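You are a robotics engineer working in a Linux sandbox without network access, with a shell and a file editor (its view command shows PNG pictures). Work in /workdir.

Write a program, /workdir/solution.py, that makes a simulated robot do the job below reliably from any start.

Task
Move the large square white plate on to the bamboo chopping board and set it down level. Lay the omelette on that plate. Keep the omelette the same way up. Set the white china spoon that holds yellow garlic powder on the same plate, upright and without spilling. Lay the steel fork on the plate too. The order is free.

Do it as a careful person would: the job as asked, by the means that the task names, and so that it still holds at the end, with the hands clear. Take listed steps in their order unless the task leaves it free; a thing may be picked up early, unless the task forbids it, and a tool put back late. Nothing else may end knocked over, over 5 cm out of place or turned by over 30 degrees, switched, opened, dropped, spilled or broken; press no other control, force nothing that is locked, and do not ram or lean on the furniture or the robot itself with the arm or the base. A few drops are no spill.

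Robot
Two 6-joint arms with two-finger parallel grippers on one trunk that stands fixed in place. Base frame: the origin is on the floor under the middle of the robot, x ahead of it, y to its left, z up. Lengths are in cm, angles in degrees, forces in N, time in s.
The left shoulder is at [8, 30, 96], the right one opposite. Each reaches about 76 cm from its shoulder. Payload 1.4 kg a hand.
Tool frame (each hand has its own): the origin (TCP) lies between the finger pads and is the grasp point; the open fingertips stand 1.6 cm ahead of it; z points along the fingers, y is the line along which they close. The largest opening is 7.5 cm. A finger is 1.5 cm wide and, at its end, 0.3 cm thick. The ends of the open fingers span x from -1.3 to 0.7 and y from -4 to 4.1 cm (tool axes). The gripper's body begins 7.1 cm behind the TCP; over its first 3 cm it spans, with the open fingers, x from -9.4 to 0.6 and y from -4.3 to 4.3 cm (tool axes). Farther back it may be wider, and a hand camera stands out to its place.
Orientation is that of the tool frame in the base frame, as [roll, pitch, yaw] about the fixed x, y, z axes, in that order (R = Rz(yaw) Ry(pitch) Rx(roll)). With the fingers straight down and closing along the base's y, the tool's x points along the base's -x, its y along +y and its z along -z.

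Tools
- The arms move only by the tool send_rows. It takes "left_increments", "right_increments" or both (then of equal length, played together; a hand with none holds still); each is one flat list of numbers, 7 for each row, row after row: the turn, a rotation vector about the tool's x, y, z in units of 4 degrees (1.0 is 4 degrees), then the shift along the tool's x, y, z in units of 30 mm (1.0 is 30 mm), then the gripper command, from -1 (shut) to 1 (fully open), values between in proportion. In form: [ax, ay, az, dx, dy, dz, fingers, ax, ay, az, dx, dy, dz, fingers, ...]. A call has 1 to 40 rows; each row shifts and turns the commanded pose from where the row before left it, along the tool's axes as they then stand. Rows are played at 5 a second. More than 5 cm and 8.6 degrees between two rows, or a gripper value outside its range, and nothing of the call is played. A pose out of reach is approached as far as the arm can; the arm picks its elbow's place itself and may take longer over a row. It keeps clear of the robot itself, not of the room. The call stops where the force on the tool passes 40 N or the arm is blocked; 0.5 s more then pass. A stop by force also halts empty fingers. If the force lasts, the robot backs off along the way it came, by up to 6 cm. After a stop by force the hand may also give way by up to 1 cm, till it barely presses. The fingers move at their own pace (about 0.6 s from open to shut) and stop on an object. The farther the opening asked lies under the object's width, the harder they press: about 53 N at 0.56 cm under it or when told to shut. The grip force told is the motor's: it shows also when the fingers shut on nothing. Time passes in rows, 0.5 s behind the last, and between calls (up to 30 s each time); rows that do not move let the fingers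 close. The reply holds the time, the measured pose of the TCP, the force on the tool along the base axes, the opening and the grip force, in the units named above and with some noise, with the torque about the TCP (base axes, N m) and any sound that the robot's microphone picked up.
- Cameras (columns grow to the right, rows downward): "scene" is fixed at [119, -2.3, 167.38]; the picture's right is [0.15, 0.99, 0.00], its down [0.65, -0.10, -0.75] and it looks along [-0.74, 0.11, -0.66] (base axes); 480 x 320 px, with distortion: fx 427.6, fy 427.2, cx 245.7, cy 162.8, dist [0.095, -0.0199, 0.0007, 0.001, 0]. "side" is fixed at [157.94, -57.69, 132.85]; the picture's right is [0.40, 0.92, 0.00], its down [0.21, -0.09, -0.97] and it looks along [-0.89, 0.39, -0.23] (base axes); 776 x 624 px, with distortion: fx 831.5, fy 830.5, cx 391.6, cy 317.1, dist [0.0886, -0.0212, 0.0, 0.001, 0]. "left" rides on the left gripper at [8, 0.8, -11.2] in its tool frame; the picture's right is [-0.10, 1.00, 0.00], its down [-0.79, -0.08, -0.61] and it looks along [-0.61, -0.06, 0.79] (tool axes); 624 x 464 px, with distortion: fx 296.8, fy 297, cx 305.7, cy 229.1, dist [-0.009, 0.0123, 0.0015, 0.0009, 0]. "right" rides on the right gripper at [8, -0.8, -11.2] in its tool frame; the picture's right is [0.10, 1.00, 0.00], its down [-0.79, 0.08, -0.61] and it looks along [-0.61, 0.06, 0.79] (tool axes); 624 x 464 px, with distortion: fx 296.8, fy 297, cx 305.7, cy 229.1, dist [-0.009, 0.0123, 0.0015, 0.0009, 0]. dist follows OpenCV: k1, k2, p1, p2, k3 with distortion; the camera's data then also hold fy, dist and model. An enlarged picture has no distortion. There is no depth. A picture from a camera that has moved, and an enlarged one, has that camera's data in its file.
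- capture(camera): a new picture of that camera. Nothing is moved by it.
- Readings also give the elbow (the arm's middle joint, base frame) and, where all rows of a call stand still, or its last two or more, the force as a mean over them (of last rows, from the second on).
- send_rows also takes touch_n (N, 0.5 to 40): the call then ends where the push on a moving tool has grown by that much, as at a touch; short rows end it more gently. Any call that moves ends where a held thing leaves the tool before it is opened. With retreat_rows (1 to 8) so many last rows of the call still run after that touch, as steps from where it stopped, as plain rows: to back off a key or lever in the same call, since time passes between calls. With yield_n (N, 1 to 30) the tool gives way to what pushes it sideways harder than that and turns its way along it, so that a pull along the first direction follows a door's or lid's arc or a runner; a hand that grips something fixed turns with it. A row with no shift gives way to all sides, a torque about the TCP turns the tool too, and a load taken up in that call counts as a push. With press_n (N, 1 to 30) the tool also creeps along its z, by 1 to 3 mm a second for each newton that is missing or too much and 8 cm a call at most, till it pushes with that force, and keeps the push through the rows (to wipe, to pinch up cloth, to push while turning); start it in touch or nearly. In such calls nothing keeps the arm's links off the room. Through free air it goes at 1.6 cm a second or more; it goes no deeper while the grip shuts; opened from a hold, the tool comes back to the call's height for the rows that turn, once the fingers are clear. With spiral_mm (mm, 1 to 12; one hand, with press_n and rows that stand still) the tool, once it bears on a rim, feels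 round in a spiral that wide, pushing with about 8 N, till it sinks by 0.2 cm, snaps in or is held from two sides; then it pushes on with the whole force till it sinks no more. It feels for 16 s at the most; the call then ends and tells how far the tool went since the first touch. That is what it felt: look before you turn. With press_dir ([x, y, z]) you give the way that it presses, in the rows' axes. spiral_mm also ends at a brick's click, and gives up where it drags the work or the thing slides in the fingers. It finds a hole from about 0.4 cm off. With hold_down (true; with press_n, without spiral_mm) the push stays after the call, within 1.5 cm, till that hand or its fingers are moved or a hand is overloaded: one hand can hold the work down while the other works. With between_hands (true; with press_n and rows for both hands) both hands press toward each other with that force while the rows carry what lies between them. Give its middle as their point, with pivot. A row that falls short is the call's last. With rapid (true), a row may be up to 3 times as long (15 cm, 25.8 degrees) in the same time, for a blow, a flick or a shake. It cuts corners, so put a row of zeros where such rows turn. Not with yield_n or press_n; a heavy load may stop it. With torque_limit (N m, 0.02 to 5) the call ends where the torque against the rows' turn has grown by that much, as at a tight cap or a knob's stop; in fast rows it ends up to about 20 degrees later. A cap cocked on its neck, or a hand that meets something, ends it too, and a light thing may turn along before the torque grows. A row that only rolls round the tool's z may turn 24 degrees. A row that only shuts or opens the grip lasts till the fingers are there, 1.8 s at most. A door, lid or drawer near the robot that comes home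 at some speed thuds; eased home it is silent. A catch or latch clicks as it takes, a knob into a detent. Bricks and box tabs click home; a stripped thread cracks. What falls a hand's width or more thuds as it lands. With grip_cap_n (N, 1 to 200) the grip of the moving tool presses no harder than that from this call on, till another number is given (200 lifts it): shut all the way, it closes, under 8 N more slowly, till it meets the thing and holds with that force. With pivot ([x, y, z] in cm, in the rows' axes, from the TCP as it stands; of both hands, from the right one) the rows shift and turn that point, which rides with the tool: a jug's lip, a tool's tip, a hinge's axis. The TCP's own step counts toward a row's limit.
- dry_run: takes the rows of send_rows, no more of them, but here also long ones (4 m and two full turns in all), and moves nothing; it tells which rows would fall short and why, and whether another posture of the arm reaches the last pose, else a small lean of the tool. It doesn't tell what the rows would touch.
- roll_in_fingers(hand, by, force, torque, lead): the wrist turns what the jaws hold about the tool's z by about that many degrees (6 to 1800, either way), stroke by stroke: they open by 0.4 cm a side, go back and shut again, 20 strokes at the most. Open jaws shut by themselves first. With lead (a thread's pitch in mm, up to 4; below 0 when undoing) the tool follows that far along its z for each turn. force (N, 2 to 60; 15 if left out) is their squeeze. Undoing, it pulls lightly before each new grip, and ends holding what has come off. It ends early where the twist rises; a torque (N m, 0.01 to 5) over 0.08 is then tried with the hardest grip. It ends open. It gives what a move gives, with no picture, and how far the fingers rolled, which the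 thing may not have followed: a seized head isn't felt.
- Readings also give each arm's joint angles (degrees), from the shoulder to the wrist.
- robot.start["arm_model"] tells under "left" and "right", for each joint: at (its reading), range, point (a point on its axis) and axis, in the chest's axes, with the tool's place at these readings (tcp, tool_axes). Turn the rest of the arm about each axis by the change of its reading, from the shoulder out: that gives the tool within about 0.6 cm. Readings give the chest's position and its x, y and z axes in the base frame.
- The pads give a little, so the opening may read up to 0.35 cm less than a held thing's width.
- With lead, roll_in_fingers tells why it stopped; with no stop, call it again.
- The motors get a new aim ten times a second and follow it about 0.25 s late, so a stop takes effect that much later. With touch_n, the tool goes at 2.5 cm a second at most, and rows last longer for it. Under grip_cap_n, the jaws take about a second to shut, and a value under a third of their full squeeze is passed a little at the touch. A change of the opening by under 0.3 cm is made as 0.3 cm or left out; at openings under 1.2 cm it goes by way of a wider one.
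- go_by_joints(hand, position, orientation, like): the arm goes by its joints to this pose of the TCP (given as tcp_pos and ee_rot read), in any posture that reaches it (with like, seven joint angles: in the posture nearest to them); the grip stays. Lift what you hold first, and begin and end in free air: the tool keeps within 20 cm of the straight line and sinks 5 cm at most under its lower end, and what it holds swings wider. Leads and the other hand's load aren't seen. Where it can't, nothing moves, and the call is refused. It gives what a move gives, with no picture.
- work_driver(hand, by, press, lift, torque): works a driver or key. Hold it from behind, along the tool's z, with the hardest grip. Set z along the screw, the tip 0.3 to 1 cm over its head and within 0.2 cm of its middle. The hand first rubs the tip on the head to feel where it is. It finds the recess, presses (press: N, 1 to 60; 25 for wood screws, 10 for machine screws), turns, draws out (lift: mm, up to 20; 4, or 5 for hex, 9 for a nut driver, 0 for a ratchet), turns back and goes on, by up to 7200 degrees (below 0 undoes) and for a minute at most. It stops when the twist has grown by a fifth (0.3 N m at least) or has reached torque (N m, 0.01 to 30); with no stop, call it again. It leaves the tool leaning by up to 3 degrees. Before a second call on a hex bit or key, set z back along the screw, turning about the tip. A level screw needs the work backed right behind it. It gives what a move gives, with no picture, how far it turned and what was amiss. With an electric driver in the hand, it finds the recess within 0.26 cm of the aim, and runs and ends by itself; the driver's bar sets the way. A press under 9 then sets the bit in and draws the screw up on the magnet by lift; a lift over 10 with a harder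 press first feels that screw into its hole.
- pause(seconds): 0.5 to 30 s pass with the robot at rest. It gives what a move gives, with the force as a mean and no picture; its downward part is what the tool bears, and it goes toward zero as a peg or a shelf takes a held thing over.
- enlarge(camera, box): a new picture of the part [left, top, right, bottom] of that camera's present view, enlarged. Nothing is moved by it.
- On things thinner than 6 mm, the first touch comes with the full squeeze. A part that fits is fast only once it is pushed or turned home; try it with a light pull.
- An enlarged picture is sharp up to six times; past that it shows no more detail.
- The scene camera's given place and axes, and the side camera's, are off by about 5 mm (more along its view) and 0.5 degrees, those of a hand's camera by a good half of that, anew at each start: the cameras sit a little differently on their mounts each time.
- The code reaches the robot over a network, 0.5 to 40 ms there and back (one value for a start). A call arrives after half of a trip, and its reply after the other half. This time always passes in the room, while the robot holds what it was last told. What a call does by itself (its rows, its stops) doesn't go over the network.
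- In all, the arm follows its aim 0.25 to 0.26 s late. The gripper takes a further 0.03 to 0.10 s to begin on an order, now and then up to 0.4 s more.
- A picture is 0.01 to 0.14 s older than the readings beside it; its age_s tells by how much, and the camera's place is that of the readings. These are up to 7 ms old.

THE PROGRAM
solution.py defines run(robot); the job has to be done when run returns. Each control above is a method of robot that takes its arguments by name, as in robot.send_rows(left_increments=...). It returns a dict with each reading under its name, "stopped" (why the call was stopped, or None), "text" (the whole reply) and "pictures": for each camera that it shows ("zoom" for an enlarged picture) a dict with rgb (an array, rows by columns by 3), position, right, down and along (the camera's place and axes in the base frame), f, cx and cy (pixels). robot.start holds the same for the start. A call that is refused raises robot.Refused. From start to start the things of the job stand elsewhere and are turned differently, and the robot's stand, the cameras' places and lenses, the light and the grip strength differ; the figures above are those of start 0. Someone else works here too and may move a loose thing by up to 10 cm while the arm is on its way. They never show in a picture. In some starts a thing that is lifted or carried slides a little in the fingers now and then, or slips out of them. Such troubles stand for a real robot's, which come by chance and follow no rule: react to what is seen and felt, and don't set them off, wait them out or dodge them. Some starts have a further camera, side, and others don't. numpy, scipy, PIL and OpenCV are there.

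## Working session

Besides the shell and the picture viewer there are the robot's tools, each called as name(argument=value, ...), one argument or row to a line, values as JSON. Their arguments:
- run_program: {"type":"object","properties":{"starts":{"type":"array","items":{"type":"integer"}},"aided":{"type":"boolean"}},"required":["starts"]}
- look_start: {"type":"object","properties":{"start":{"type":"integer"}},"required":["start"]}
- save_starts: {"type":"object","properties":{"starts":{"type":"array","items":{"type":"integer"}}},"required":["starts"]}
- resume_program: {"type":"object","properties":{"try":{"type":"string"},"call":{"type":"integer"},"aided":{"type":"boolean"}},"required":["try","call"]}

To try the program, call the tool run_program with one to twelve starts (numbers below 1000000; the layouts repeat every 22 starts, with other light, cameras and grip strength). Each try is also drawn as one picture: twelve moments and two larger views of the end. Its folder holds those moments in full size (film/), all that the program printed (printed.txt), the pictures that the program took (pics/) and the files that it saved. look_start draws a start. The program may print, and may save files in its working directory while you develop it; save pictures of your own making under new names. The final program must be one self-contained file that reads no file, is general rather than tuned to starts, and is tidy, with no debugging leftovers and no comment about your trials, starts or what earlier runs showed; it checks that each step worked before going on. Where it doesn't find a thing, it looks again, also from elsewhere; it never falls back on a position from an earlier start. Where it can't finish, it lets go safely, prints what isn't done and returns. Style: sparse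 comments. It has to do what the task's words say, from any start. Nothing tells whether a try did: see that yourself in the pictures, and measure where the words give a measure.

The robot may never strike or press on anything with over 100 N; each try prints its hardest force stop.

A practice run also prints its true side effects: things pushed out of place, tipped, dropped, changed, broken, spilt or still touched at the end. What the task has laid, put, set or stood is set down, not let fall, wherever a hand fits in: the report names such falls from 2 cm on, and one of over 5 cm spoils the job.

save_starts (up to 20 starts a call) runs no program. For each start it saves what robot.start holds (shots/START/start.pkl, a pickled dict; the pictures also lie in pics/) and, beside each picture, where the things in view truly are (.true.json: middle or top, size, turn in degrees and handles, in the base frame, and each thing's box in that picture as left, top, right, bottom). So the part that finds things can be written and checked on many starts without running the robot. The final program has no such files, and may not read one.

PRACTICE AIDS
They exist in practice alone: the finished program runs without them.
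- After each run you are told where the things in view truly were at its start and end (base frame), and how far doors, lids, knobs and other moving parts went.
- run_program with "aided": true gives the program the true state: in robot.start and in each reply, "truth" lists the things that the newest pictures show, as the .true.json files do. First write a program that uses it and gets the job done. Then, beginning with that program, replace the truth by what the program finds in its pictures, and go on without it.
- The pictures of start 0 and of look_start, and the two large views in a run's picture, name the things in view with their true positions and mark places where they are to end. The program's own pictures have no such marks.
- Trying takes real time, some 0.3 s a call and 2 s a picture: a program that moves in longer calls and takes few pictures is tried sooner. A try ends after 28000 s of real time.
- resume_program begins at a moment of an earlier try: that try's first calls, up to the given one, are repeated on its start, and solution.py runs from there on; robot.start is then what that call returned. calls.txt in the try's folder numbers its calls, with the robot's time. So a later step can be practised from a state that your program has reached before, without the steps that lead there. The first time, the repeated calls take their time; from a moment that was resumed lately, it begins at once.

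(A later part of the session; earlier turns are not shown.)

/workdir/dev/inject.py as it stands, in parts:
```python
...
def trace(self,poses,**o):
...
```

run_program(
  starts=[66,67,69,70,71,74,77,79,80,82,85,86],
  aided=true,
)

```text
start 66: the program ran to its end; ended at 493 s after 258 calls; force stops 0; side effects: none; picture: runs/016_start66/film.png
truly, at the start (base frame, cm): square dinner plate middle [50.0, -12.0, 93.1], turned -90.0 degrees; chopping board top [50.7, 10.5, 91.7], turned 0.0 degrees; omelette middle [46.5, 33.0, 91.0]; china garlic spoon middle [57.9, 30.4, 91.4], turned 100.0 degrees; fork middle [35.4, 42.6, 91.1], turned 83.0 degrees; bamboo chopping board middle [49.0, 13.0, 90.9], turned 0.0 degrees; kitchen scale tare button middle [39.4, -17.5, 91.9], slid to -0.0 (shut 0.0, open 0.2); kitchen scale middle [48.0, -12.0, 90.9], turned -90.0 degrees
truly, at the end (base frame, cm): square dinner plate middle [49.3, 11.8, 93.0], turned -90.0 degrees; chopping board top [50.7, 10.5, 91.7], turned 0.0 degrees; omelette middle [46.9, 8.5, 93.6]; china garlic spoon middle [52.5, 15.6, 93.9], turned 152.0 degrees; fork middle [48.3, 13.2, 94.1], turned -23.0 degrees; kitchen scale tare button middle [39.4, -17.5, 91.9], slid to -0.0 (shut 0.0, open 0.2); bamboo chopping board middle [49.0, 13.0, 90.9], turned 0.0 degrees; kitchen scale middle [48.0, -12.0, 90.9], turned -90.0 degrees
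truly, parts that move: kitchen scale tare button slides from 0 (shut) to 2 (open) mm: -0 at the start, -0 to -0 on the way, -0 at the end; top right island drawer slides from 0 (shut) to 475 (open) mm: 0 at the start, 0 to 0 on the way, 0 at the end; second right island drawer slides from 0 (shut) to 475 (open) mm: 0 at the start, 0 to 0 on the way, 0 at the end; island cupboard door turns from 0 (shut) to 108 (open) degrees: 0 at the start, 0 to 0 on the way, 0 at the end
#84 DROP !! omelette 13/33 [([45.3, 29.8, 91.1], None, None)]
#84 lay . omelette !! Stopped left the tool
#147 DROP !! fork 28/43 [([45.5, 21.6, 95.2], 5.0, 13)]
#147 lay . fork !! Stopped left the tool
#179 DROP !! fork 10/14 [([48.9, 14.7, 94.2], -17.0, 8)]
#179 lay . fork !! Stopped left the tool
real 1455

start 67: the program ran to its end; ended at 1641 s after 660 calls; force stops 0; side effects: fork was let fall 2 cm into its place; picture: runs/016_start67/film.png
truly, at the start (base frame, cm): square dinner plate middle [55.0, -22.0, 93.1], turned -90.0 degrees; chopping board top [55.7, 0.5, 91.7], turned 0.0 degrees; omelette middle [51.5, 23.0, 91.0]; china garlic spoon middle [58.8, 29.0, 91.4], turned 113.0 degrees; fork middle [41.5, 28.7, 91.1], turned -78.0 degrees; kitchen scale middle [53.0, -22.0, 90.9], turned -90.0 degrees; top right island drawer middle [62.7, -28.0, 77.9], slid to 0.0 (shut 0.0, open 47.5); bamboo chopping board middle [54.0, 3.0, 90.9], turned 0.0 degrees; island cupboard door middle [42.9, 29.9, 51.0], turned to 0.0 degrees (shut 0.0, open 108.0); second right island drawer middle [62.7, -28.0, 63.5], slid to 0.0 (shut 0.0, open 47.5)
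truly, at the end (base frame, cm): square dinner plate middle [54.0, 1.8, 93.0], turned -74.0 degrees; chopping board top [55.7, 0.5, 91.7], turned 0.0 degrees; omelette middle [51.2, -1.5, 93.5]; china garlic spoon middle [57.4, 5.1, 94.3], turned 150.0 degrees; fork middle [52.2, 10.7, 94.5], turned -50.0 degrees; kitchen scale tare button middle [44.4, -27.5, 91.9], slid to -0.0 (shut 0.0, open 0.2); kitchen scale middle [53.0, -22.0, 90.9], turned -90.0 degrees
truly, parts that move: top right island drawer slides from 0 (shut) to 475 (open) mm: 0 at the start, 0 to 0 on the way, 0 at the end; island cupboard door turns from 0 (shut) to 108 (open) degrees: 0 at the start, 0 to 0 on the way, 0 at the end; second right island drawer slides from 0 (shut) to 475 (open) mm: 0 at the start, 0 to 0 on the way, 0 at the end; kitchen scale tare button slides from 0 (shut) to 2 (open) mm: -0 at the start, -0 to -0 on the way, -0 at the end
cannot be taken
#606 next_thing . !! Lost the fork is not to be found, or cannot be taken
#624 next_thing . !! Lost the fork is not to be found, or cannot be taken
#642 next_thing . !! Lost the fork is not to be found, or cannot be taken
#660 next_thing . !! Lost the fork is not to be found, or cannot be taken
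Not done: the fork is not on the plate (the fork is not to be found, or cannot be taken)
real 4084

start 69: the program ran to its end; ended at 662 s after 368 calls; force stops 0; side effects: garlic spoon is still touched; picture: runs/016_start69/film.png
truly, at the start (base frame, cm): square dinner plate middle [55.0, -7.0, 93.1], turned -90.0 degrees; chopping board top [55.7, 15.5, 91.7], turned 0.0 degrees; omelette middle [51.5, 38.0, 91.0]; china garlic spoon middle [62.0, 39.9, 91.4], turned -90.0 degrees; fork middle [43.0, 42.0, 91.1], turned -90.0 degrees; kitchen scale tare button middle [44.4, -12.5, 91.9], slid to -0.0 (shut 0.0, open 0.2); bamboo chopping board middle [54.0, 18.0, 90.9], turned 0.0 degrees; kitchen scale middle [53.0, -7.0, 90.9], turned -90.0 degrees; top right island drawer middle [62.7, -13.0, 77.9], slid to 0.0 (shut 0.0, open 47.5); island cupboard door middle [42.9, 44.9, 51.0], turned to 0.0 degrees (shut 0.0, open 108.0); second right island drawer middle [62.7, -13.0, 63.5], slid to 0.0 (shut 0.0, open 47.5)
truly, at the end (base frame, cm): square dinner plate middle [54.2, 16.4, 93.0], turned -89.0 degrees; chopping board top [55.7, 15.5, 91.7], turned 0.0 degrees; omelette middle [52.0, 12.2, 93.6]; china garlic spoon middle [22.5, 36.8, 103.8], turned -159.0 degrees; fork middle [54.4, 17.2, 94.1], turned 163.0 degrees; kitchen scale tare button middle [44.4, -12.5, 91.9], slid to -0.0 (shut 0.0, open 0.2); bamboo chopping board middle [54.0, 18.0, 90.9], turned 0.0 degrees; kitchen scale middle [53.0, -7.0, 90.9], turned -90.0 degrees
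truly, parts that move: kitchen scale tare button slides from 0 (shut) to 2 (open) mm: -0 at the start, -0 to -0 on the way, -0 at the end; top right island drawer slides from 0 (shut) to 475 (open) mm: 0 at the start, 0 to 0 on the way, 0 at the end; island cupboard door turns from 0 (shut) to 108 (open) degrees: 0 at the start, 0 to 0 on the way, 0 at the end; second right island drawer slides from 0 (shut) to 475 (open) mm: 0 at the start, 0 to 0 on the way, 0 at the end
en
#353 next_thing . !! Lost the spoon is not to be found, or cannot be taken
#358 next_thing . !! Lost the spoon is not to be found, or cannot be taken
#363 next_thing . !! Lost the spoon is not to be found, or cannot be taken
#368 next_thing . !! Lost the spoon is not to be found, or cannot be taken
Not done: the garlic spoon is not on the plate (the spoon is not to be found, or cannot be taken)
real 2086

start 70: the program ran to its end; ended at 413 s after 228 calls; force stops 0; side effects: none; picture: runs/016_start70/film.png
truly, at the start (base frame, cm): square dinner plate middle [55.0, -7.0, 93.1], turned -90.0 degrees; chopping board top [55.7, 15.5, 91.7], turned 0.0 degrees; omelette middle [51.5, 38.0, 91.0]; china garlic spoon middle [61.9, 47.1, 91.4], turned 97.0 degrees; fork middle [46.0, 55.9, 91.1], turned -74.0 degrees; kitchen scale tare button middle [44.4, -12.5, 91.9], slid to -0.0 (shut 0.0, open 0.2); bamboo chopping board middle [54.0, 18.0, 90.9], turned 0.0 degrees; kitchen scale middle [53.0, -7.0, 90.9], turned -90.0 degrees; top right island drawer middle [62.7, -13.0, 77.9], slid to 0.0 (shut 0.0, open 47.5); island cupboard door middle [42.9, 44.9, 51.0], turned to 0.0 degrees (shut 0.0, open 108.0); second right island drawer middle [62.7, -13.0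, 63.5], slid to 0.0 (shut 0.0, open 47.5)
truly, at the end (base frame, cm): square dinner plate middle [54.4, 16.8, 93.0], turned -89.0 degrees; chopping board top [55.7, 15.5, 91.7], turned 0.0 degrees; omelette middle [54.1, 12.1, 93.6]; china garlic spoon middle [61.9, 47.1, 91.4], turned 97.0 degrees; fork middle [54.7, 17.1, 94.1], turned 163.0 degrees; china salt spoon middle [78.5, 51.9, 91.6], turned -57.0 degrees; mushroom slice middle [80.9, 58.6, 95.5], turned -180.0 degrees; mushroom slice middle [80.4, 59.8, 94.8], turned 162.0 degrees; mushroom slice middle [81.7, 58.4, 96.2], turned -27.0 degrees; mushroom slice middle [80.8, 61.9, 95.3], turned -144.0 degrees; mushroom slice middle [83.4, 57.9, 95.2], turned -15.0 degrees; glass mushroom bowl middle [82.7, 60.1, 93.0], turned -90.0 degrees; mushroom slice middle [81.6, 62.5, 95.9], turned 174.0 degrees; mushroom slice middle [84.8, 59.8, 95.8], turned 164.0 degrees; mushroom slice middle [85.1, 59.7, 96.2], turned -121.0 degrees; mushroom slice middle [84.4, 61.4, 95.2], turned -118.0 degrees
truly, parts that move: kitchen scale tare button slides from 0 (shut) to 2 (open) mm: -0 at the start, -0 to -0 on the way, -0 at the end; top right island drawer slides from 0 (shut) to 475 (open) mm: 0 at the start, 0 to 0 on the way, 0 at the end; island cupboard door turns from 0 (shut) to 108 (open) degrees: 0 at the start, 0 to 0 on the way, 0 at the end; second right island drawer slides from 0 (shut) to 475 (open) mm: 0 at the start, 0 to 0 on the way, 0 at the end
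 is out of reach
#226 let_go . !! Trouble the way is out of reach
#227 glide left (61.68 47.41 97.16 y-113) 0.70 !! Trouble the way is out of reach
#227 let_go . !! Trouble the way is out of reach
#228 glide left (61.68 47.41 97.16 y-113) 0.70 !! Trouble the way is out of reach
#228 let_go . !! Trouble the way is out of reach
Not done: the garlic spoon is not on the plate (the way is out of reach)
real 1193

start 71: the program ran to its end; ended at 629 s after 369 calls; force stops 0; side effects: none; picture: runs/016_start71/film.png
truly, at the start (base frame, cm): square dinner plate middle [50.0, -12.0, 93.1], turned -90.0 degrees; chopping board top [50.7, 10.5, 91.7], turned 0.0 degrees; omelette middle [46.5, 33.0, 91.0]; china garlic spoon middle [48.3, 41.4, 91.4], turned 47.0 degrees; fork middle [35.0, 41.0, 91.1], turned -90.0 degrees; bamboo chopping board middle [49.0, 13.0, 90.9], turned 0.0 degrees; kitchen scale tare button middle [39.4, -17.5, 91.9], slid to -0.0 (shut 0.0, open 0.2); kitchen scale middle [48.0, -12.0, 90.9], turned -90.0 degrees
truly, at the end (base frame, cm): square dinner plate middle [49.2, 11.9, 93.0], turned -89.0 degrees; chopping board top [50.7, 10.5, 91.7], turned 0.0 degrees; omelette middle [46.4, 8.2, 93.6]; china garlic spoon middle [49.6, 16.4, 93.9], turned -21.0 degrees; fork middle [48.4, 13.0, 94.3], turned 156.0 degrees; kitchen scale tare button middle [39.4, -17.5, 91.9], slid to -0.0 (shut 0.0, open 0.2); bamboo chopping board middle [49.0, 13.0, 90.9], turned 0.0 degrees; kitchen scale middle [48.0, -12.0, 90.9], turned -90.0 degrees
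truly, parts that move: kitchen scale tare button slides from 0 (shut) to 2 (open) mm: -0 at the start, -0 to -0 on the way, -0 at the end; top right island drawer slides from 0 (shut) to 475 (open) mm: 0 at the start, 0 to 0 on the way, 0 at the end; second right island drawer slides from 0 (shut) to 475 (open) mm: 0 at the start, 0 to 0 on the way, 0 at the end; island cupboard door turns from 0 (shut) to 108 (open) degrees: 0 at the start, 0 to 0 on the way, 0 at the end
melette !! Lost the omelette is not in the fingers
#147 lay . omelette !! Lost the omelette is not in the fingers
#172 lay . omelette !! Lost the omelette is not in the fingers
#200 lay . omelette !! Lost the omelette is not in the fingers
#229 lay . omelette !! Lost the omelette is not in the fingers
#293 DROP !! fork 34/42 [([47.3, 15.5, 94.4], 167.0, 4)]
#293 lay . fork !! Stopped left the tool
real 1813

start 74: the program ran to its end; ended at 1514 s after 655 calls; force stops 0; side effects: fork was dropped, not set down; fork was let fall 5 cm into its place; picture: runs/016_start74/film.png
truly, at the start (base frame, cm): square dinner plate middle [50.0, -12.0, 93.1], turned -90.0 degrees; chopping board top [50.7, 10.5, 91.7], turned 0.0 degrees; omelette middle [46.5, 33.0, 91.0]; china garlic spoon middle [55.4, 36.6, 91.4], turned -45.0 degrees; fork middle [36.4, 38.3, 91.1], turned -98.0 degrees; bamboo chopping board middle [49.0, 13.0, 90.9], turned 0.0 degrees; kitchen scale tare button middle [39.4, -17.5, 91.9], slid to -0.0 (shut 0.0, open 0.2); kitchen scale middle [48.0, -12.0, 90.9], turned -90.0 degrees
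truly, at the end (base frame, cm): square dinner plate middle [49.0, 11.8, 93.0], turned -91.0 degrees; chopping board top [50.7, 10.5, 91.7], turned 0.0 degrees; omelette middle [48.4, 6.8, 93.6]; china garlic spoon middle [50.0, 16.3, 93.9], turned -24.0 degrees; fork middle [40.5, 26.7, 91.1], turned -171.0 degrees; kitchen scale tare button middle [39.4, -17.5, 91.9], slid to -0.0 (shut 0.0, open 0.2); kitchen scale middle [48.0, -12.0, 90.9], turned -90.0 degrees; bamboo chopping board middle [49.0, 13.0, 90.9], turned 0.0 degrees
truly, parts that move: kitchen scale tare button slides from 0 (shut) to 2 (open) mm: -0 at the start, -0 to -0 on the way, -0 at the end; top right island drawer slides from 0 (shut) to 475 (open) mm: 0 at the start, 0 to 0 on the way, 0 at the end; second right island drawer slides from 0 (shut) to 475 (open) mm: 0 at the start, 0 to 0 on the way, 0 at the end; island cupboard door turns from 0 (shut) to 108 (open) degrees: 0 at the start, 0 to 0 on the way, 0 at the end
cannot be taken
#601 next_thing . !! Lost the fork is not to be found, or cannot be taken
#619 next_thing . !! Lost the fork is not to be found, or cannot be taken
#637 next_thing . !! Lost the fork is not to be found, or cannot be taken
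#655 next_thing . !! Lost the fork is not to be found, or cannot be taken
Not done: the fork is not on the plate (the fork is not to be found, or cannot be taken)
real 4082

start 77: the program ran to its end; ended at 427 s after 222 calls; force stops 0; side effects: none; picture: runs/016_start77/film.png
truly, at the start (base frame, cm): square dinner plate middle [50.0, -12.0, 93.1], turned -90.0 degrees; chopping board top [50.7, 10.5, 91.7], turned 0.0 degrees; omelette middle [46.5, 33.0, 91.0]; china garlic spoon middle [54.3, 29.4, 91.4], turned -143.0 degrees; fork middle [39.8, 44.7, 91.1], turned 51.0 degrees; bamboo chopping board middle [49.0, 13.0, 90.9], turned 0.0 degrees; kitchen scale tare button middle [39.4, -17.5, 91.9], slid to -0.0 (shut 0.0, open 0.2); kitchen scale middle [48.0, -12.0, 90.9], turned -90.0 degrees
truly, at the end (base frame, cm): square dinner plate middle [49.1, 11.6, 93.0], turned -89.0 degrees; chopping board top [50.7, 10.5, 91.7], turned 0.0 degrees; omelette middle [48.2, 7.0, 93.6]; china garlic spoon middle [51.8, 16.3, 93.9], turned 159.0 degrees; fork middle [48.9, 12.4, 94.1], turned -24.0 degrees; kitchen scale tare button middle [39.4, -17.5, 91.9], slid to -0.0 (shut 0.0, open 0.2); kitchen scale middle [48.0, -12.0, 90.9], turned -90.0 degrees; bamboo chopping board middle [49.0, 13.0, 90.9], turned 0.0 degrees
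truly, parts that move: kitchen scale tare button slides from 0 (shut) to 2 (open) mm: -0 at the start, -0 to -0 on the way, -0 at the end; top right island drawer slides from 0 (shut) to 475 (open) mm: 0 at the start, 0 to 0 on the way, 0 at the end; second right island drawer slides from 0 (shut) to 475 (open) mm: 0 at the start, 0 to 0 on the way, 0 at the end; island cupboard door turns from 0 (shut) to 108 (open) degrees: 0 at the start, 0 to 0 on the way, 0 at the end
#82 DROP !! omelette 25/33 [([46.4, 11.7, 93.5], None, None)]
#82 lay . omelette !! Stopped left the tool
#146 DROP !! fork 36/44 [([48.0, 16.0, 94.3], -16.0, 8)]
#146 lay . fork !! Stopped left the tool
real 1272

start 79: the program ran to its end; ended at 494 s after 255 calls; force stops 0; side effects: garlic spoon tipped; picture: runs/016_start79/film.png
truly, at the start (base frame, cm): square dinner plate middle [50.0, -12.0, 93.1], turned -90.0 degrees; chopping board top [50.7, 10.5, 91.7], turned 0.0 degrees; omelette middle [46.5, 33.0, 91.0]; china garlic spoon middle [50.6, 43.3, 91.4], turned -153.0 degrees; fork middle [37.2, 40.0, 91.1], turned -97.0 degrees; bamboo chopping board middle [49.0, 13.0, 90.9], turned 0.0 degrees; kitchen scale tare button middle [39.4, -17.5, 91.9], slid to -0.0 (shut 0.0, open 0.2); kitchen scale middle [48.0, -12.0, 90.9], turned -90.0 degrees
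truly, at the end (base frame, cm): square dinner plate middle [49.2, 11.6, 93.0], turned -90.0 degrees; chopping board top [50.7, 10.5, 91.7], turned 0.0 degrees; omelette middle [48.5, 7.2, 93.5]; china garlic spoon middle [52.5, 13.8, 94.0], turned 157.0 degrees; fork middle [49.8, 12.8, 94.1], turned 156.0 degrees; kitchen scale tare button middle [39.4, -17.5, 91.9], slid to -0.0 (shut 0.0, open 0.2); kitchen scale middle [48.0, -12.0, 90.9], turned -90.0 degrees; bamboo chopping board middle [49.0, 13.0, 90.9], turned 0.0 degrees
truly, parts that move: kitchen scale tare button slides from 0 (shut) to 2 (open) mm: -0 at the start, -0 to -0 on the way, -0 at the end; top right island drawer slides from 0 (shut) to 475 (open) mm: 0 at the start, 0 to 0 on the way, 0 at the end; second right island drawer slides from 0 (shut) to 475 (open) mm: 0 at the start, 0 to 0 on the way, 0 at the end; island cupboard door turns from 0 (shut) to 108 (open) degrees: 0 at the start, 0 to 0 on the way, 0 at the end
#83 DROP !! omelette 16/34 [([47.6, 17.8, 93.9], None, None)]
#83 lay . omelette !! Stopped left the tool
#146 DROP !! fork 14/39 [([40.5, 31.8, 91.1], -129.0, 0)]
#146 lay . fork !! Stopped left the tool
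#178 DROP !! fork 19/29 [([47.0, 17.2, 94.7], -179.0, 6)]
#178 lay . fork !! Stopped left the tool
real 1552

start 80: the program ran to its end; ended at 838 s after 399 calls; force stops 0; side effects: fork was let fall 5 cm into its place; picture: runs/016_start80/film.png
truly, at the start (base frame, cm): square dinner plate middle [50.0, -12.0, 93.1], turned -90.0 degrees; chopping board top [50.7, 10.5, 91.7], turned 0.0 degrees; omelette middle [46.5, 33.0, 91.0]; china garlic spoon middle [54.7, 43.5, 91.4], turned -128.0 degrees; fork middle [39.5, 36.7, 91.1], turned 61.0 degrees; bamboo chopping board middle [49.0, 13.0, 90.9], turned 0.0 degrees; kitchen scale tare button middle [39.4, -17.5, 91.9], slid to -0.0 (shut 0.0, open 0.2); kitchen scale middle [48.0, -12.0, 90.9], turned -90.0 degrees
truly, at the end (base frame, cm): square dinner plate middle [49.2, 11.4, 93.0], turned -90.0 degrees; chopping board top [50.7, 10.5, 91.7], turned 0.0 degrees; omelette middle [48.3, 7.0, 93.6]; china garlic spoon middle [52.2, 15.1, 93.9], turned 159.0 degrees; fork middle [44.4, 24.0, 92.0], turned 12.0 degrees; kitchen scale tare button middle [39.4, -17.5, 91.9], slid to -0.0 (shut 0.0, open 0.2); kitchen scale middle [48.0, -12.0, 90.9], turned -90.0 degrees; bamboo chopping board middle [49.0, 13.0, 90.9], turned 0.0 degrees
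truly, parts that move: kitchen scale tare button slides from 0 (shut) to 2 (open) mm: -0 at the start, -0 to -0 on the way, -0 at the end; top right island drawer slides from 0 (shut) to 475 (open) mm: 0 at the start, 0 to 0 on the way, 0 at the end; second right island drawer slides from 0 (shut) to 475 (open) mm: 0 at the start, 0 to 0 on the way, 0 at the end; island cupboard door turns from 0 (shut) to 108 (open) degrees: 0 at the start, 0 to 0 on the way, 0 at the end
cannot be taken
#372 next_thing . !! Lost the fork is not to be found, or cannot be taken
#381 next_thing . !! Lost the fork is not to be found, or cannot be taken
#390 next_thing . !! Lost the fork is not to be found, or cannot be taken
#399 next_thing . !! Lost the fork is not to be found, or cannot be taken
Not done: the fork is not on the plate (the fork is not to be found, or cannot be taken)
real 2523

start 82: the program ran to its end; ended at 464 s after 252 calls; force stops 0; side effects: none; picture: runs/016_start82/film.png
truly, at the start (base frame, cm): square dinner plate middle [50.0, -12.0, 93.1], turned -90.0 degrees; chopping board top [50.7, 10.5, 91.7], turned 0.0 degrees; omelette middle [46.5, 33.0, 91.0]; china garlic spoon middle [57.2, 42.0, 91.4], turned -117.0 degrees; fork middle [43.0, 48.3, 91.1], turned -107.0 degrees; bamboo chopping board middle [49.0, 13.0, 90.9], turned 0.0 degrees; kitchen scale tare button middle [39.4, -17.5, 91.9], slid to -0.0 (shut 0.0, open 0.2); kitchen scale middle [48.0, -12.0, 90.9], turned -90.0 degrees
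truly, at the end (base frame, cm): square dinner plate middle [48.8, 11.5, 93.0], turned -90.0 degrees; chopping board top [50.7, 10.5, 91.7], turned 0.0 degrees; omelette middle [47.3, 7.9, 93.5]; china garlic spoon middle [52.0, 13.6, 93.9], turned 146.0 degrees; fork middle [50.2, 12.2, 94.1], turned 156.0 degrees; kitchen scale tare button middle [39.4, -17.5, 91.9], slid to -0.0 (shut 0.0, open 0.2); kitchen scale middle [48.0, -12.0, 90.9], turned -90.0 degrees; bamboo chopping board middle [49.0, 13.0, 90.9], turned 0.0 degrees
truly, parts that move: kitchen scale tare button slides from 0 (shut) to 2 (open) mm: -0 at the start, -0 to -0 on the way, -0 at the end; top right island drawer slides from 0 (shut) to 475 (open) mm: 0 at the start, 0 to 0 on the way, 0 at the end; second right island drawer slides from 0 (shut) to 475 (open) mm: 0 at the start, 0 to 0 on the way, 0 at the end
#81 DROP !! omelette 18/34 [([48.1, 17.2, 93.8], None, None)]
#81 lay . omelette !! Stopped left the tool
#111 lay . omelette !! Lost the omelette is not in the fingers
#175 DROP !! fork 37/47 [([48.5, 17.6, 94.7], 168.0, 8)]
#175 lay . fork !! Stopped left the tool
real 1446

start 85: the program ran to its end; ended at 829 s after 482 calls; force stops 0; side effects: none; picture: runs/016_start85/film.png
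truly, at the start (base frame, cm): square dinner plate middle [50.0, -12.0, 93.1], turned -90.0 degrees; chopping board top [50.7, 10.5, 91.7], turned 0.0 degrees; omelette middle [46.5, 33.0, 91.0]; china garlic spoon middle [54.8, 28.7, 91.4], turned 168.0 degrees; fork middle [43.4, 39.2, 91.1], turned -180.0 degrees; bamboo chopping board middle [49.0, 13.0, 90.9], turned 0.0 degrees; kitchen scale tare button middle [39.4, -17.5, 91.9], slid to -0.0 (shut 0.0, open 0.2); kitchen scale middle [48.0, -12.0, 90.9], turned -90.0 degrees
truly, at the end (base frame, cm): square dinner plate middle [49.3, 11.6, 93.0], turned -90.0 degrees; chopping board top [50.7, 10.5, 91.7], turned 0.0 degrees; omelette middle [48.4, 6.9, 93.6]; china garlic spoon middle [52.7, 12.9, 93.9], turned 153.0 degrees; fork middle [48.9, 12.3, 94.2], turned 153.0 degrees; kitchen scale tare button middle [39.4, -17.5, 91.9], slid to -0.0 (shut 0.0, open 0.2); kitchen scale middle [48.0, -12.0, 90.9], turned -90.0 degrees; bamboo chopping board middle [49.0, 13.0, 90.9], turned 0.0 degrees
truly, parts that move: kitchen scale tare button slides from 0 (shut) to 2 (open) mm: -0 at the start, -0 to -0 on the way, -0 at the end; top right island drawer slides from 0 (shut) to 475 (open) mm: 0 at the start, 0 to 0 on the way, 0 at the end; second right island drawer slides from 0 (shut) to 475 (open) mm: 0 at the start, 0 to 0 on the way, 0 at the end; island cupboard door turns from 0 (shut) to 108 (open) degrees: 0 at the start, 0 to 0 on the way, 0 at the end
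ot in the fingers
#252 lay . omelette !! Lost the omelette is not in the fingers
#280 lay . omelette !! Lost the omelette is not in the fingers
#308 lay . omelette !! Lost the omelette is not in the fingers
#372 DROP !! fork 25/36 [([47.4, 18.4, 94.7], 160.0, 8)]
#372 lay . fork !! Stopped left the tool
#404 DROP !! fork 4/9 [([47.7, 15.9, 94.4], 156.0, 5)]
#404 lay . fork !! Stopped left the tool
real 2313

start 86: the program ran to its end; ended at 487 s after 255 calls; force stops 0; side effects: none; picture: runs/016_start86/film.png
truly, at the start (base frame, cm): square dinner plate middle [50.0, -12.0, 93.1], turned -90.0 degrees; chopping board top [50.7, 10.5, 91.7], turned 0.0 degrees; omelette middle [46.5, 33.0, 91.0]; china garlic spoon middle [56.3, 32.0, 91.4], turned -147.0 degrees; fork middle [44.8, 45.5, 91.1], turned 12.0 degrees; bamboo chopping board middle [49.0, 13.0, 90.9], turned 0.0 degrees; kitchen scale tare button middle [39.4, -17.5, 91.9], slid to -0.0 (shut 0.0, open 0.2); kitchen scale middle [48.0, -12.0, 90.9], turned -90.0 degrees
truly, at the end (base frame, cm): square dinner plate middle [50.1, 11.5, 93.0], turned -89.0 degrees; chopping board top [50.7, 10.5, 91.7], turned 0.0 degrees; omelette middle [49.0, 7.1, 93.6]; china garlic spoon middle [53.0, 15.1, 93.9], turned 155.0 degrees; fork middle [49.8, 12.2, 94.1], turned -24.0 degrees; kitchen scale tare button middle [39.4, -17.5, 91.9], slid to -0.0 (shut 0.0, open 0.2); bamboo chopping board middle [49.0, 13.0, 90.9], turned 0.0 degrees; kitchen scale middle [48.0, -12.0, 90.9], turned -90.0 degrees
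truly, parts that move: kitchen scale tare button slides from 0 (shut) to 2 (open) mm: -0 at the start, -0 to -0 on the way, -0 at the end; top right island drawer slides from 0 (shut) to 475 (open) mm: 0 at the start, 0 to 0 on the way, 0 at the end; second right island drawer slides from 0 (shut) to 475 (open) mm: 0 at the start, 0 to 0 on the way, 0 at the end
 [([47.9, 20.2, 94.6], None, None)]
#82 lay . omelette !! Stopped left the tool
   #147 stopped in row 8 (left hand): the held thing left the tool; the commanded pose is now the measured one
#147 lay . fork !! Stopped stopped in row 8 (left hand): the held thing left the tool; the commanded pose is n
#179 DROP !! fork 40/49 [([49.4, 16.2, 94.3], -19.0, 10)]
#179 lay . fork !! Stopped left the tool
real 1477
```

```bash
cd /workdir; cat > dev/tr.sh <<'E'
#!/bin/bash
# tr.sh RUN FROM TO [grep -v pattern]
awk -v a=$2 -v b=$3 '{ if (match($0,/#[0-9]+/)) { n=substr($0,RSTART+1,RLENGTH-1)+0 } if (n>=a && n<=b) print }' /workdir/runs/$1/trace.txt | grep -v "board_is_there\|look_round\|${4:-zzzz}" | sed -E 's/ bias \[[^]]*\]//; s/ +/ /g; s/china garlic //; s/square dinner //' | cut -c1-${W:-135}
E
chmod +x dev/tr.sh; grep -n "next_thing . -> spoon" runs/016_start{69,70,79,82,85}/trace.txt | cut -c1-80; echo; dev/tr.sh 016_start70 165 200
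```

```text
runs/016_start69/trace.txt:275:#228 next_thing . -> spoon
runs/016_start70/trace.txt:231:#194 next_thing . -> spoon
runs/016_start79/trace.txt:272:#223 next_thing . -> spoon
runs/016_start82/trace.txt:270:#220 next_thing . -> spoon
runs/016_start85/trace.txt:552:#449 next_thing . -> spoon

#166 travel miss [0.05 0.06 0.38] [-0.4 -0.5 0.1] z=101.07 F=[-10.9, 5.1, -6.1] o=7.49
#168 find fork 2v (52.68 19.36 93.55 y174) score 0.27 off [-0.16 0.24 0.35] 0
#168 close_in . fork -> plan m=-0.12 lean=25 bank=0 hold=(-0.14 -0.10 1.36 y-0) place=(54.31 16.10 93.67 y163)
#169 grip (np.float64(3.0),) o=3.12 f=0.0 z=101.00
#170 glide miss [-0.1 -0.22 -0.53] [ 0.2 0.7 -0.2] z=97.18 F=[4.2, -1.1, 1.2] o=3.12
#172 find fork 2v (52.52 19.36 93.58 y174) score 0.25 off [-0.32 0.24 0.38] 1
#173 glide miss [-0.02 -0.12 -0.12] [ 0.2 0.2 -0.3] z=95.52 F=[6.4, -1.9, 2.7] o=3.12
#174 glide miss [ 0.03 -0.19 -0.04] [-0.3 0.1 0.1] z=94.90 F=[5.7, -1.9, 1.8] o=3.12
#174 lower miss [ 0.03 -0.19 -0.04] [-0.3 0.1 0.1] z=94.90 F=[5.7, -1.9, 1.8] o=3.12
 TRUE #175 fork [53.0, 20.3, 94.5] yaw 174.0 tilt 5
#175 grip (0, 30) o=0.65 f=41.2 z=94.90
#177 find fork 2v (52.68 19.28 93.61 y175) score 0.28 off [-0.16 0.26 0.41] 1
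#177 look_at_hold (-0.02 0.03 1.30 y-0)
 TRUE #178 fork [52.9, 20.3, 95.5] yaw 174.0 tilt 1
#178 glide miss [-0.03 -0.09 -0.18] [0.3 0.3 0.1] z=95.96 F=[-0.2, 0.0, -3.5] o=0.65
 TRUE #179 fork [54.5, 17.4, 98.3] yaw 163.0 tilt 0
#181 find plate 2v (54.27 15.62 91.80 y-0) score 0.34 off [0.04 0.1 0.1 ] -1
#181 follow_plate . . -> False
#181 find fork 2v (54.22 16.31 97.41 y163) score 0.31 off [-0.11 0.2 0.21] 1
#181 look_at_hold (-0.02 0.02 1.27 y0)
 TRUE #182 fork [54.5, 17.4, 98.6] yaw 163.0 tilt 0
#182 glide miss [0. 0.19 0.29] [-0.2 -0.3 -0. ] z=98.97 F=[-3.2, 1.4, -0.9] o=0.65
 TRUE #183 fork [54.7, 17.2, 94.8] yaw 163.0 tilt 1
#183 glide miss [ 0.15 0.01 -0.44] [ 0.2 0.3 -0. ] z=95.20 F=[6.2, -0.8, 1.2] o=0.65
 TRUE #184 fork [54.7, 17.1, 94.7] yaw 163.0 tilt 0
#184 glide miss [ 0.1 -0.21 0.14] [-0. -0.1 -0.2] z=95.08 F=[5.6, -1.0, 1.9] o=0.65
#184 lower miss [ 0.1 -0.21 0.14] [-0. -0.1 -0.2] z=95.08 F=[5.6, -1.0, 1.9] o=0.65
 TRUE #185 fork [54.7, 17.1, 94.1] yaw 163.0 tilt 4
#185 grip (1.7000000000000002,) o=1.74 f=0.1 z=94.83
#186 glide miss [-0.11 -0.21 0.4 ] [ 0.1 -0.5 -0.1] z=97.83 F=[-7.2, 1.0, -2.6] o=1.74
#187 glide miss [-0.16 -0.19 -0.48] [0.3 0.4 0. ] z=100.07 F=[1.4, -0.7, -2.1] o=1.74
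#187 lay . fork
#189 travel miss [-0.04 0.07 0.62] [ 0.6 -0.7 -0.2] z=105.62 F=[1.8, -0.7, 3.1] o=1.74
#190 find plate 1v (54.17 15.52 91.80 y1) score 0.61 off [-0.06 0. 0.1 ] 0
#192 find spoon 1v (61.52 47.52 90.00 y99) score 0.42 off [-0.13 -0.05 0. ] 2
#193 find fork 1v (54.31 16.10 93.26 y164) score 0.33 off [-0.21 0.28 0.86] 1
#194 find omelette 1v (53.72 11.26 92.94 y-22) score 0.59 off [-0.18 0.44 0.34] -9
#194 laying_plan . left spoon -> plan m=-1.34 lean=45 bank=0 hold=(-0.41 0.34 1.79 y140) place=(55.95 19.68 92.86 y-17)
#194 next_thing . -> spoon
#195 grip (7.5,) o=7.46 f=0.1 z=105.59
#195 laying_plan . left spoon -> plan m=-1.34 lean=45 bank=0 hold=(-0.41 0.34 1.79 y140) place=(55.95 19.68 92.86 y-17)
#197 travel miss [-0.01 -0.42 0.46] [-0.3 -0.2 -0.6] z=97.37 F=[-5.2, 0.8, -0.8] o=7.46
#199 find spoon 2v (61.60 47.92 90.00 y107) score 0.27 off [-0.05 0.35 0. ] 10
#199 close_in . spoon -> plan m=-1.34 lean=45 bank=0 hold=(-0.41 0.34 1.79 y140) place=(55.95 19.68 92.86 y-17)
#200 grip (np.float64(6.0),) o=5.98 f=0.0 z=97.42
```

```bash
cd /workdir; dev/tr.sh 016_start70 201 208; echo ==69; dev/tr.sh 016_start69 228 256 "find plate\|follow"; echo ==79;  dev/tr.sh 016_start79 220 255 "find plate\|follow\|travel"
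```

```text
#201 glide miss [ 0.26 -0.2 0.18] [ 0.5 -0.3 -0.3] z=94.77 F=[-3.6, -0.8, -0.2] o=5.98
#203 find spoon 2v (62.08 47.76 90.00 y111) score 0.22 off [0.43 0.19 0. ] 14
#203 glide left (61.91 47.26 92.49 y-109) 0.60 !! Trouble the way is out of reach
#203 lower left (61.91 47.26 91.79 y-109) !! Trouble the way is out of reach
#203 lay . spoon !! Trouble the way is out of reach
#204 grip (6.880000000000001,) o=6.86 f=0.0 z=94.61
#204 glide left (61.71 47.30 97.21 y-113) 0.70 !! Trouble the way is out of reach
#204 let_go . !! Trouble the way is out of reach
#205 grip (7.760000000000001,) o=7.46 f=0.1 z=94.60
#205 glide left (61.66 47.31 97.20 y-113) 0.70 !! Trouble the way is out of reach
#205 let_go . !! Trouble the way is out of reach
#206 grip (8.36,) o=7.46 f=0.1 z=94.60
#206 glide left (61.66 47.32 97.20 y-113) 0.70 !! Trouble the way is out of reach
#206 let_go . !! Trouble the way is out of reach
#207 grip (8.36,) o=7.46 f=0.1 z=94.60
#207 glide left (61.66 47.32 97.20 y-113) 0.70 !! Trouble the way is out of reach
#207 let_go . !! Trouble the way is out of reach
#208 grip (8.36,) o=7.46 f=0.1 z=94.59
#208 glide left (61.66 47.33 97.19 y-113) 0.70 !! Trouble the way is out of reach
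#208 let_go . !! Trouble the way is out of reach
==69
#228 find fork 1v (54.85 16.83 93.23 y166) score 0.34 off [-0.11 0.1 0.83] 2
#228 laying_plan . left spoon -> plan m=-1.53 lean=35 bank=-8 hold=(0.35 -0.29 2.32 y-24) place=(55.47 20.59 92.80 y164)
#228 next_thing . -> spoon
#229 grip (7.5,) o=7.5 f=0.1 z=104.91
#229 laying_plan . left spoon -> plan m=-1.53 lean=35 bank=-8 hold=(0.35 -0.29 2.32 y-24) place=(55.47 20.59 92.80 y164)
#231 travel miss [ 0.08 -0.16 0.83] [-0.1 -0.6 -0.2] z=98.59 F=[-3.4, 0.0, 0.4] o=7.5
#233 find spoon 2v (62.56 37.36 90.00 y-89) score 0.33 off [ 0.08 -0.3 0. ] 1
#233 close_in . spoon -> plan m=-1.53 lean=35 bank=-8 hold=(0.35 -0.29 2.32 y-24) place=(55.47 20.59 92.80 y164)
#234 grip (np.float64(6.0),) o=6.0 f=0.0 z=98.37
#235 glide miss [ 0.23 -0.13 -0.21] [ 0.1 0.2 -0.1] z=94.91 F=[-8.1, 0.0, -2.3] o=6.0
#237 find spoon 2v (62.56 37.52 90.00 y-89) score 0.35 off [ 0.08 -0.14 0. ] 1
#238 glide miss [ 0.08 -0.29 -0.42] [-0.2 0.1 -0.2] z=92.60 F=[8.6, -0.9, 1.2] o=6.0
#239 glide miss [ 0.11 -0.19 -0.03] [-0.1 0. -0.2] z=92.29 F=[9.5, -0.5, 1.2] o=6.0
#239 lower miss [ 0.11 -0.19 -0.03] [-0.1 0. -0.2] z=92.29 F=[9.5, -0.5, 1.2] o=6.0
 TRUE #240 spoon [62.2, 39.9, 91.5] yaw -90.0 tilt 0
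#240 grip (0, 15) o=4.23 f=14.6 z=92.55
#242 find spoon 2v (63.04 38.00 90.00 y-86) score 0.27 off [0.36 0.34 0. ] 4
#242 look_at_hold (0.87 -0.73 2.55 y-27)
 TRUE #243 spoon [62.2, 39.9, 93.3] yaw -90.0 tilt 1
#243 glide miss [ 0.05 -0.22 0.56] [ 0. -0.6 -0.2] z=94.31 F=[-7.9, 0.0, -2.4] o=4.23
 TRUE #244 spoon [55.9, 19.8, 93.9] yaw 132.0 tilt 2
 #244 stopped in row 37 (left hand): the held thing left the tool; the commanded pose is now the measured one | left joints allow a tur
#244 lay . spoon !! Stopped stopped in row 37 (left hand): the held thing left the tool; the commanded pose is now the measured one
#245 glide miss [ 0.04 0.16 -0.19] [0. 0.4 0.3] z=95.16 F=[5.2, 1.4, 2.2] o=0.0
 TRUE #246 spoon [56.0, 19.9, 94.0] yaw 134.0 tilt 6
#246 grip (5.0,) o=2.43 f=0.1 z=95.15
 TRUE #247 spoon [55.8, 19.9, 96.7] yaw 134.0 tilt 6
#247 glide miss [-0.15 -0.18 -0.01] [ 0. 0. -0.2] z=97.74 F=[-5.7, -0.3, -1.5] o=2.43
 TRUE #248 spoon [55.1, 21.3, 99.5] yaw 134.0 tilt 6
#248 glide miss [-0.02 -0.15 0.04] [ 0. -0.1 -0.3] z=100.61 F=[-2.5, -1.3, -1.9] o=2.43
#248 let_go .
 TRUE #250 spoon [22.8, 36.8, 103.3] yaw -159.0 tilt 15
#250 travel miss [-0.05 0.13 -0.08] [-0. 0.3 0.3] z=104.92 F=[2.2, -0.8, 2.1] o=2.46
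#253 find omelette 1v (52.52 12.19 92.97 y171) score 0.61 off [-0.06 0.48 0.17] -4
#254 find fork 1v (54.85 16.83 93.28 y166) score 0.34 off [-0.11 0.1 0.88] 3
==79
#221 find spoon 1v (48.28 42.20 90.00 y-152) score 0.52 off [ 0.12 -0.09 0. ] 1
#222 find omelette 1v (47.85 7.37 92.94 y153) score 0.60 off [0.22 0.36 0.34] -16
#223 find fork 1v (48.97 12.62 93.28 y156) score 0.34 off [0.23 0.01 0.78] 1
#223 laying_plan . left spoon -> plan m=-0.89 lean=20 bank=0 hold=(0.29 0.00 1.93 y-0) place=(48.83 14.00 92.80 y156)
#223 next_thing . -> spoon
#224 grip (7.5,) o=7.5 f=0.0 z=105.45
#224 laying_plan . left spoon -> plan m=-0.89 lean=20 bank=0 hold=(0.29 0.00 1.93 y-0) place=(48.83 14.00 92.80 y156)
#228 find spoon 2v (48.20 42.12 90.00 y-153) score 0.43 off [ 0.04 -0.17 0. ] 0
#228 close_in . spoon -> plan m=-0.89 lean=20 bank=0 hold=(0.29 0.00 1.93 y-0) place=(48.83 14.00 92.80 y156)
#229 grip (np.float64(6.0),) o=6.09 f=0.1 z=98.10
#230 glide miss [ 0.17 -0.18 0.17] [-0.2 -0.5 0.1] z=94.89 F=[0.3, -1.0, 2.0] o=6.09
#232 find spoon 2v (48.28 42.04 90.00 y-151) score 0.42 off [ 0.12 -0.25 0. ] 2
#233 glide miss [ 0.17 -0.06 0.17] [ 0. -0.3 -0.4] z=92.80 F=[-0.4, -0.2, 2.2] o=6.09
#234 glide miss [-0. -0.04 0.04] [ 0. -0. -0.1] z=91.97 F=[0.7, -0.1, 1.3] o=6.09
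#234 lower miss [-0. -0.04 0.04] [ 0. -0. -0.1] z=91.97 F=[0.7, -0.1, 1.3] o=6.09
 TRUE #235 spoon [50.6, 43.2, 91.4] yaw -153.0 tilt 0
#235 grip (0, 15) o=3.99 f=14.6 z=91.80
#237 find spoon 2v (48.20 41.88 90.00 y-151) score 0.35 off [ 0.04 -0.31 0. ] 2
#237 look_at_hold (0.17 -0.03 1.80 y0)
 TRUE #238 spoon [50.5, 43.2, 92.3] yaw -153.0 tilt 1
#238 glide miss [-0.04 -0.11 -0.31] [-0.2 0.3 -0.1] z=92.69 F=[-2.7, -1.1, -1.6] o=3.99
 TRUE #239 spoon [51.2, 13.4, 97.6] yaw 154.0 tilt 6
#241 find spoon 2v (48.47 13.72 96.29 y156) score 0.25 off [-0.25 -0.27 0.59] 2
#241 look_at_hold (0.16 -0.21 1.80 y0)
 TRUE #242 spoon [51.5, 13.3, 97.6] yaw 153.0 tilt 6
#242 glide miss [ 0.04 -0.12 0.04] [-0.1 -0.1 -0.2] z=98.14 F=[-1.4, 0.0, 0.1] o=3.99
 TRUE #243 spoon [51.5, 13.3, 95.5] yaw 153.0 tilt 2
 TRUE #243 fork [49.6, 12.8, 94.1] yaw 155.0 tilt 4
#243 glide miss [-0.01 -0.11 0.56] [-0.3 -0.7 -0.2] z=95.87 F=[4.7, -2.4, 5.3] o=3.99
 TRUE #244 spoon [51.6, 13.3, 95.4] yaw 151.0 tilt 9
 TRUE #244 fork [49.6, 12.7, 94.1] yaw 155.0 tilt 4
#244 glide miss [ 0.23 -0.17 0.71] [-0.3 -1.2 -0.2] z=95.31 F=[-5.7, 2.2, 2.2] o=3.94
 TRUE #245 spoon [51.6, 13.6, 95.4] yaw 151.0 tilt 50
 TRUE #245 fork [49.8, 12.8, 94.1] yaw 156.0 tilt 4
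#245 lower miss [ 0.19 -0.2 -0.39] [-0.2 -0.5 -0.3] z=94.21 F=[-6.6, 2.3, -0.6] o=3.26
 TRUE #246 spoon [52.5, 13.8, 94.0] yaw 157.0 tilt 64
#246 grip (5.0,) o=4.95 f=0.0 z=93.98
#247 glide miss [-0.04 -0.06 -0.5 ] [0. 0.3 0.1] z=96.08 F=[-9.5, 2.8, -4.7] o=4.95
#248 glide miss [ 0.05 -0.06 -1.1 ] [ 0.6 1.3 -0.2] z=98.70 F=[-1.5, 0.1, -2.3] o=4.95
#248 lay . spoon
#253 find spoon 1v (49.95 14.48 92.80 y166) score 0.15 off [-0.04 0.17 2.3 ] 9
#254 find omelette 1v (47.85 7.37 92.94 y153) score 0.60 off [0.22 0.36 0.34] -16
#255 find fork 1v (49.21 12.78 93.31 y157) score 0.33 off [0.27 0.17 0.91] 1
#255 next_thing .
```

```bash
cd /workdir; dev/tr.sh 016_start85 76 122 "find plate\|follow\|travel\|spoon\|fork\|glide"; for s in 67 74 80; do echo == $s; grep "DROP" runs/016_start$s/trace.txt; n=$(grep "DROP" runs/016_start$s/trace.txt | tail -1 | grep -o "^#[0-9]*" | tr -d '#'); dev/tr.sh 016_start$s $n $((n+75)) | grep "fork" | head -14; done
```

```text
#76 find omelette 2v (45.64 31.82 90.00 y21) score 0.44 off [-0.03 -0.17 0. ] 7
#76 look_at_hold (-0.26 -0.09 1.68 y180)
 TRUE #77 omelette [46.4, 32.9, 93.4] yaw None tilt None
 TRUE #78 omelette [46.5, 32.9, 93.9] yaw None tilt None
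#78 settle miss [-0.05 -0.07 -0.13] [ 0. 0.2 -0.1] z=95.78 F=[-0.2, 0.2, -2.4] o=3.88
 TRUE #79 omelette [48.1, 11.8, 96.5] yaw None tilt None
 TRUE #80 omelette [47.8, 11.3, 93.5] yaw None tilt None
 TRUE #81 omelette [47.8, 11.3, 93.4] yaw None tilt None
#81 DROP !! omelette 25/34 [([47.8, 11.3, 93.4], None, None)]
#81 lay . omelette !! Stopped left the tool
#82 grip (6.6000000000000005,) o=6.58 f=0.0 z=98.50
#84 let_go .
#93 find omelette 3v (47.28 10.60 92.80 y161) score 0.51 off [0.32 0.21 0.3 ] -5
#94 find omelette 1v (47.26 10.58 92.80 y161) score 0.53 off [0.3 0.19 0.3 ] -5
#94 seek . .
#94 laying_plan . left omelette -> plan m=-0.24 lean=25 bank=0 hold=(0.34 0.00 1.92 y-0) place=(47.45 6.29 93.29 y156)
#94 next_thing . -> omelette
#95 grip (7.5,) o=7.48 f=0.0 z=104.98
#95 laying_plan . left omelette -> plan m=-0.24 lean=25 bank=0 hold=(0.34 0.00 1.92 y-0) place=(47.45 6.29 93.29 y156)
#99 find omelette 2v (46.66 10.58 92.80 y159) score 0.53 off [-0.3 0.19 0.3 ] -7
#99 close_in . omelette -> plan m=-0.24 lean=25 bank=0 hold=(0.34 0.00 1.92 y-0) place=(47.45 6.29 93.29 y156)
#100 grip (np.float64(7.5),) o=7.48 f=0.0 z=100.38
#103 find omelette 2v (46.66 10.58 92.80 y162) score 0.53 off [-0.3 0.19 0.3 ] -4
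#105 lower miss [-0.03 0. -0.04] [0. 0.1 0.1] z=94.69 F=[2.8, -1.5, 0.8] o=7.48
 TRUE #106 omelette [47.8, 11.3, 93.5] yaw None tilt None
#106 grip (3.9, 6) o=3.88 f=1.4 z=94.69
#108 find omelette 2v (46.78 10.82 92.80 y163) score 0.42 off [-0.18 0.43 0.3 ] -7
#108 look_at_hold (0.36 -0.03 1.89 y0)
 TRUE #109 omelette [47.5, 11.4, 95.7] yaw None tilt None
#109 lay . omelette !! Lost the omelette is not in the fingers
 TRUE #110 omelette [47.0, 11.6, 93.5] yaw None tilt None
#110 grip (6.6000000000000005,) o=6.56 f=0.1 z=98.05
#112 let_go .
#121 find omelette 3v (46.38 10.90 92.80 y160) score 0.51 off [0.22 0.21 0.3 ] -13
#122 find omelette 1v (46.48 10.88 92.80 y160) score 0.53 off [0.32 0.19 0.3 ] -13
#122 seek . .
#122 laying_plan . left omelette -> plan m=-0.24 lean=25 bank=0 hold=(0.34 0.00 1.92 y-0) place=(47.34 6.19 93.29 y155)
#122 next_thing . -> omelette
== 67
#83 DROP !! omelette 20/33 [([51.3, 5.8, 93.7], None, None)]
#151 DROP !! fork 17/29 [([52.2, 10.7, 94.5], -50.0, 9)]
#151 DROP !! fork 17/29 [([52.2, 10.7, 94.5], -50.0, 9)]
#151 lay . fork !! Stopped left the tool
#163 find fork 3v (52.44 10.44 93.48 y-44) score 0.04 off [-0.27 -0.3 1.58] 6
#164 find fork 1v (52.32 11.08 93.55 y-42) score -0.00 off [-0.39 0.34 1.65] 8
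#176 find fork 6v (52.44 10.48 93.49 y-42) score -0.01 off [-0.27 -0.26 1.59] 8
 TRUE #197 fork [52.2, 10.7, 94.4] yaw -50.0 tilt 9
 TRUE #199 fork [52.2, 10.7, 94.5] yaw -50.0 tilt 9
#210 find fork 3v (31.72 9.76 90.27 y29) score 0.01 off [-20.99 -0.98 -1.63] 79
#222 find fork 6v (31.72 9.76 90.27 y29) score 0.01 off [-20.99 -0.98 -1.63] 79
#222 next_thing . !! Lost the fork is not to be found, or cannot be taken
== 74
#81 DROP !! omelette 28/34 [([48.0, 10.0, 93.5], None, None)]
#149 DROP !! fork 15/38 [([38.9, 30.6, 90.4], -163.0, 170)]
#218 DROP !! fork 11/27 [([40.5, 26.7, 91.1], -171.0, 0)]
#218 DROP !! fork 11/27 [([40.5, 26.7, 91.1], -171.0, 0)]
#218 lay . fork !! Stopped left the tool
#230 find fork 3v (34.80 -28.60 90.03 y88) score -0.02 off [ -6.64 -54.85 0.03] -100
#242 find fork 6v (41.28 26.20 90.03 y-172) score -0.02 off [-0.16 -0.05 0.03] -0
#275 find fork 3v (34.20 -23.48 90.03 y86) score -0.01 off [ -7.24 -49.73 0.03] -103
#287 find fork 6v (33.88 -23.88 90.03 y-87) score -0.02 off [ -7.56 -50.13 0.03] 84
#287 next_thing . !! Lost the fork is not to be found, or cannot be taken
== 80
#84 DROP !! omelette 23/34 [([48.3, 13.7, 93.5], None, None)]
#147 DROP !! fork 18/34 [([44.4, 24.0, 92.0], 12.0, 9)]
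#147 DROP !! fork 18/34 [([44.4, 24.0, 92.0], 12.0, 9)]
#147 lay . fork !! Stopped left the tool
#159 find fork 3v (43.80 23.40 93.14 y-173) score 0.03 off [-1.38 -1.27 3.74] 175
#160 find fork 1v (44.00 23.40 93.16 y-173) score -0.01 off [-1.18 -1.27 3.76] 175
#172 find fork 6v (45.40 24.72 90.79 y11) score 0.17 off [0.22 0.05 1.39] -0
#173 find fork 4v (45.08 24.76 90.80 y12) score 0.17 off [-0.1 0.09 1.4 ] 0
#173 laying_plan . left fork
#204 find fork 1v (45.08 24.60 90.89 y11) score 0.19 off [-0.1 -0.07 1.49] -0
#204 laying_plan . left fork
#204 next_thing . !! Lost the fork is not to be found, or cannot be taken
#209 find fork 1v (45.08 24.60 90.90 y11) score 0.19 off [-0.1 -0.07 1.5 ] -0
#209 laying_plan . left fork
#209 next_thing . !! Lost the fork is not to be found, or cannot be taken
#214 find fork 1v (45.08 24.60 90.90 y11) score 0.19 off [-0.1 -0.07 1.5 ] -0
```

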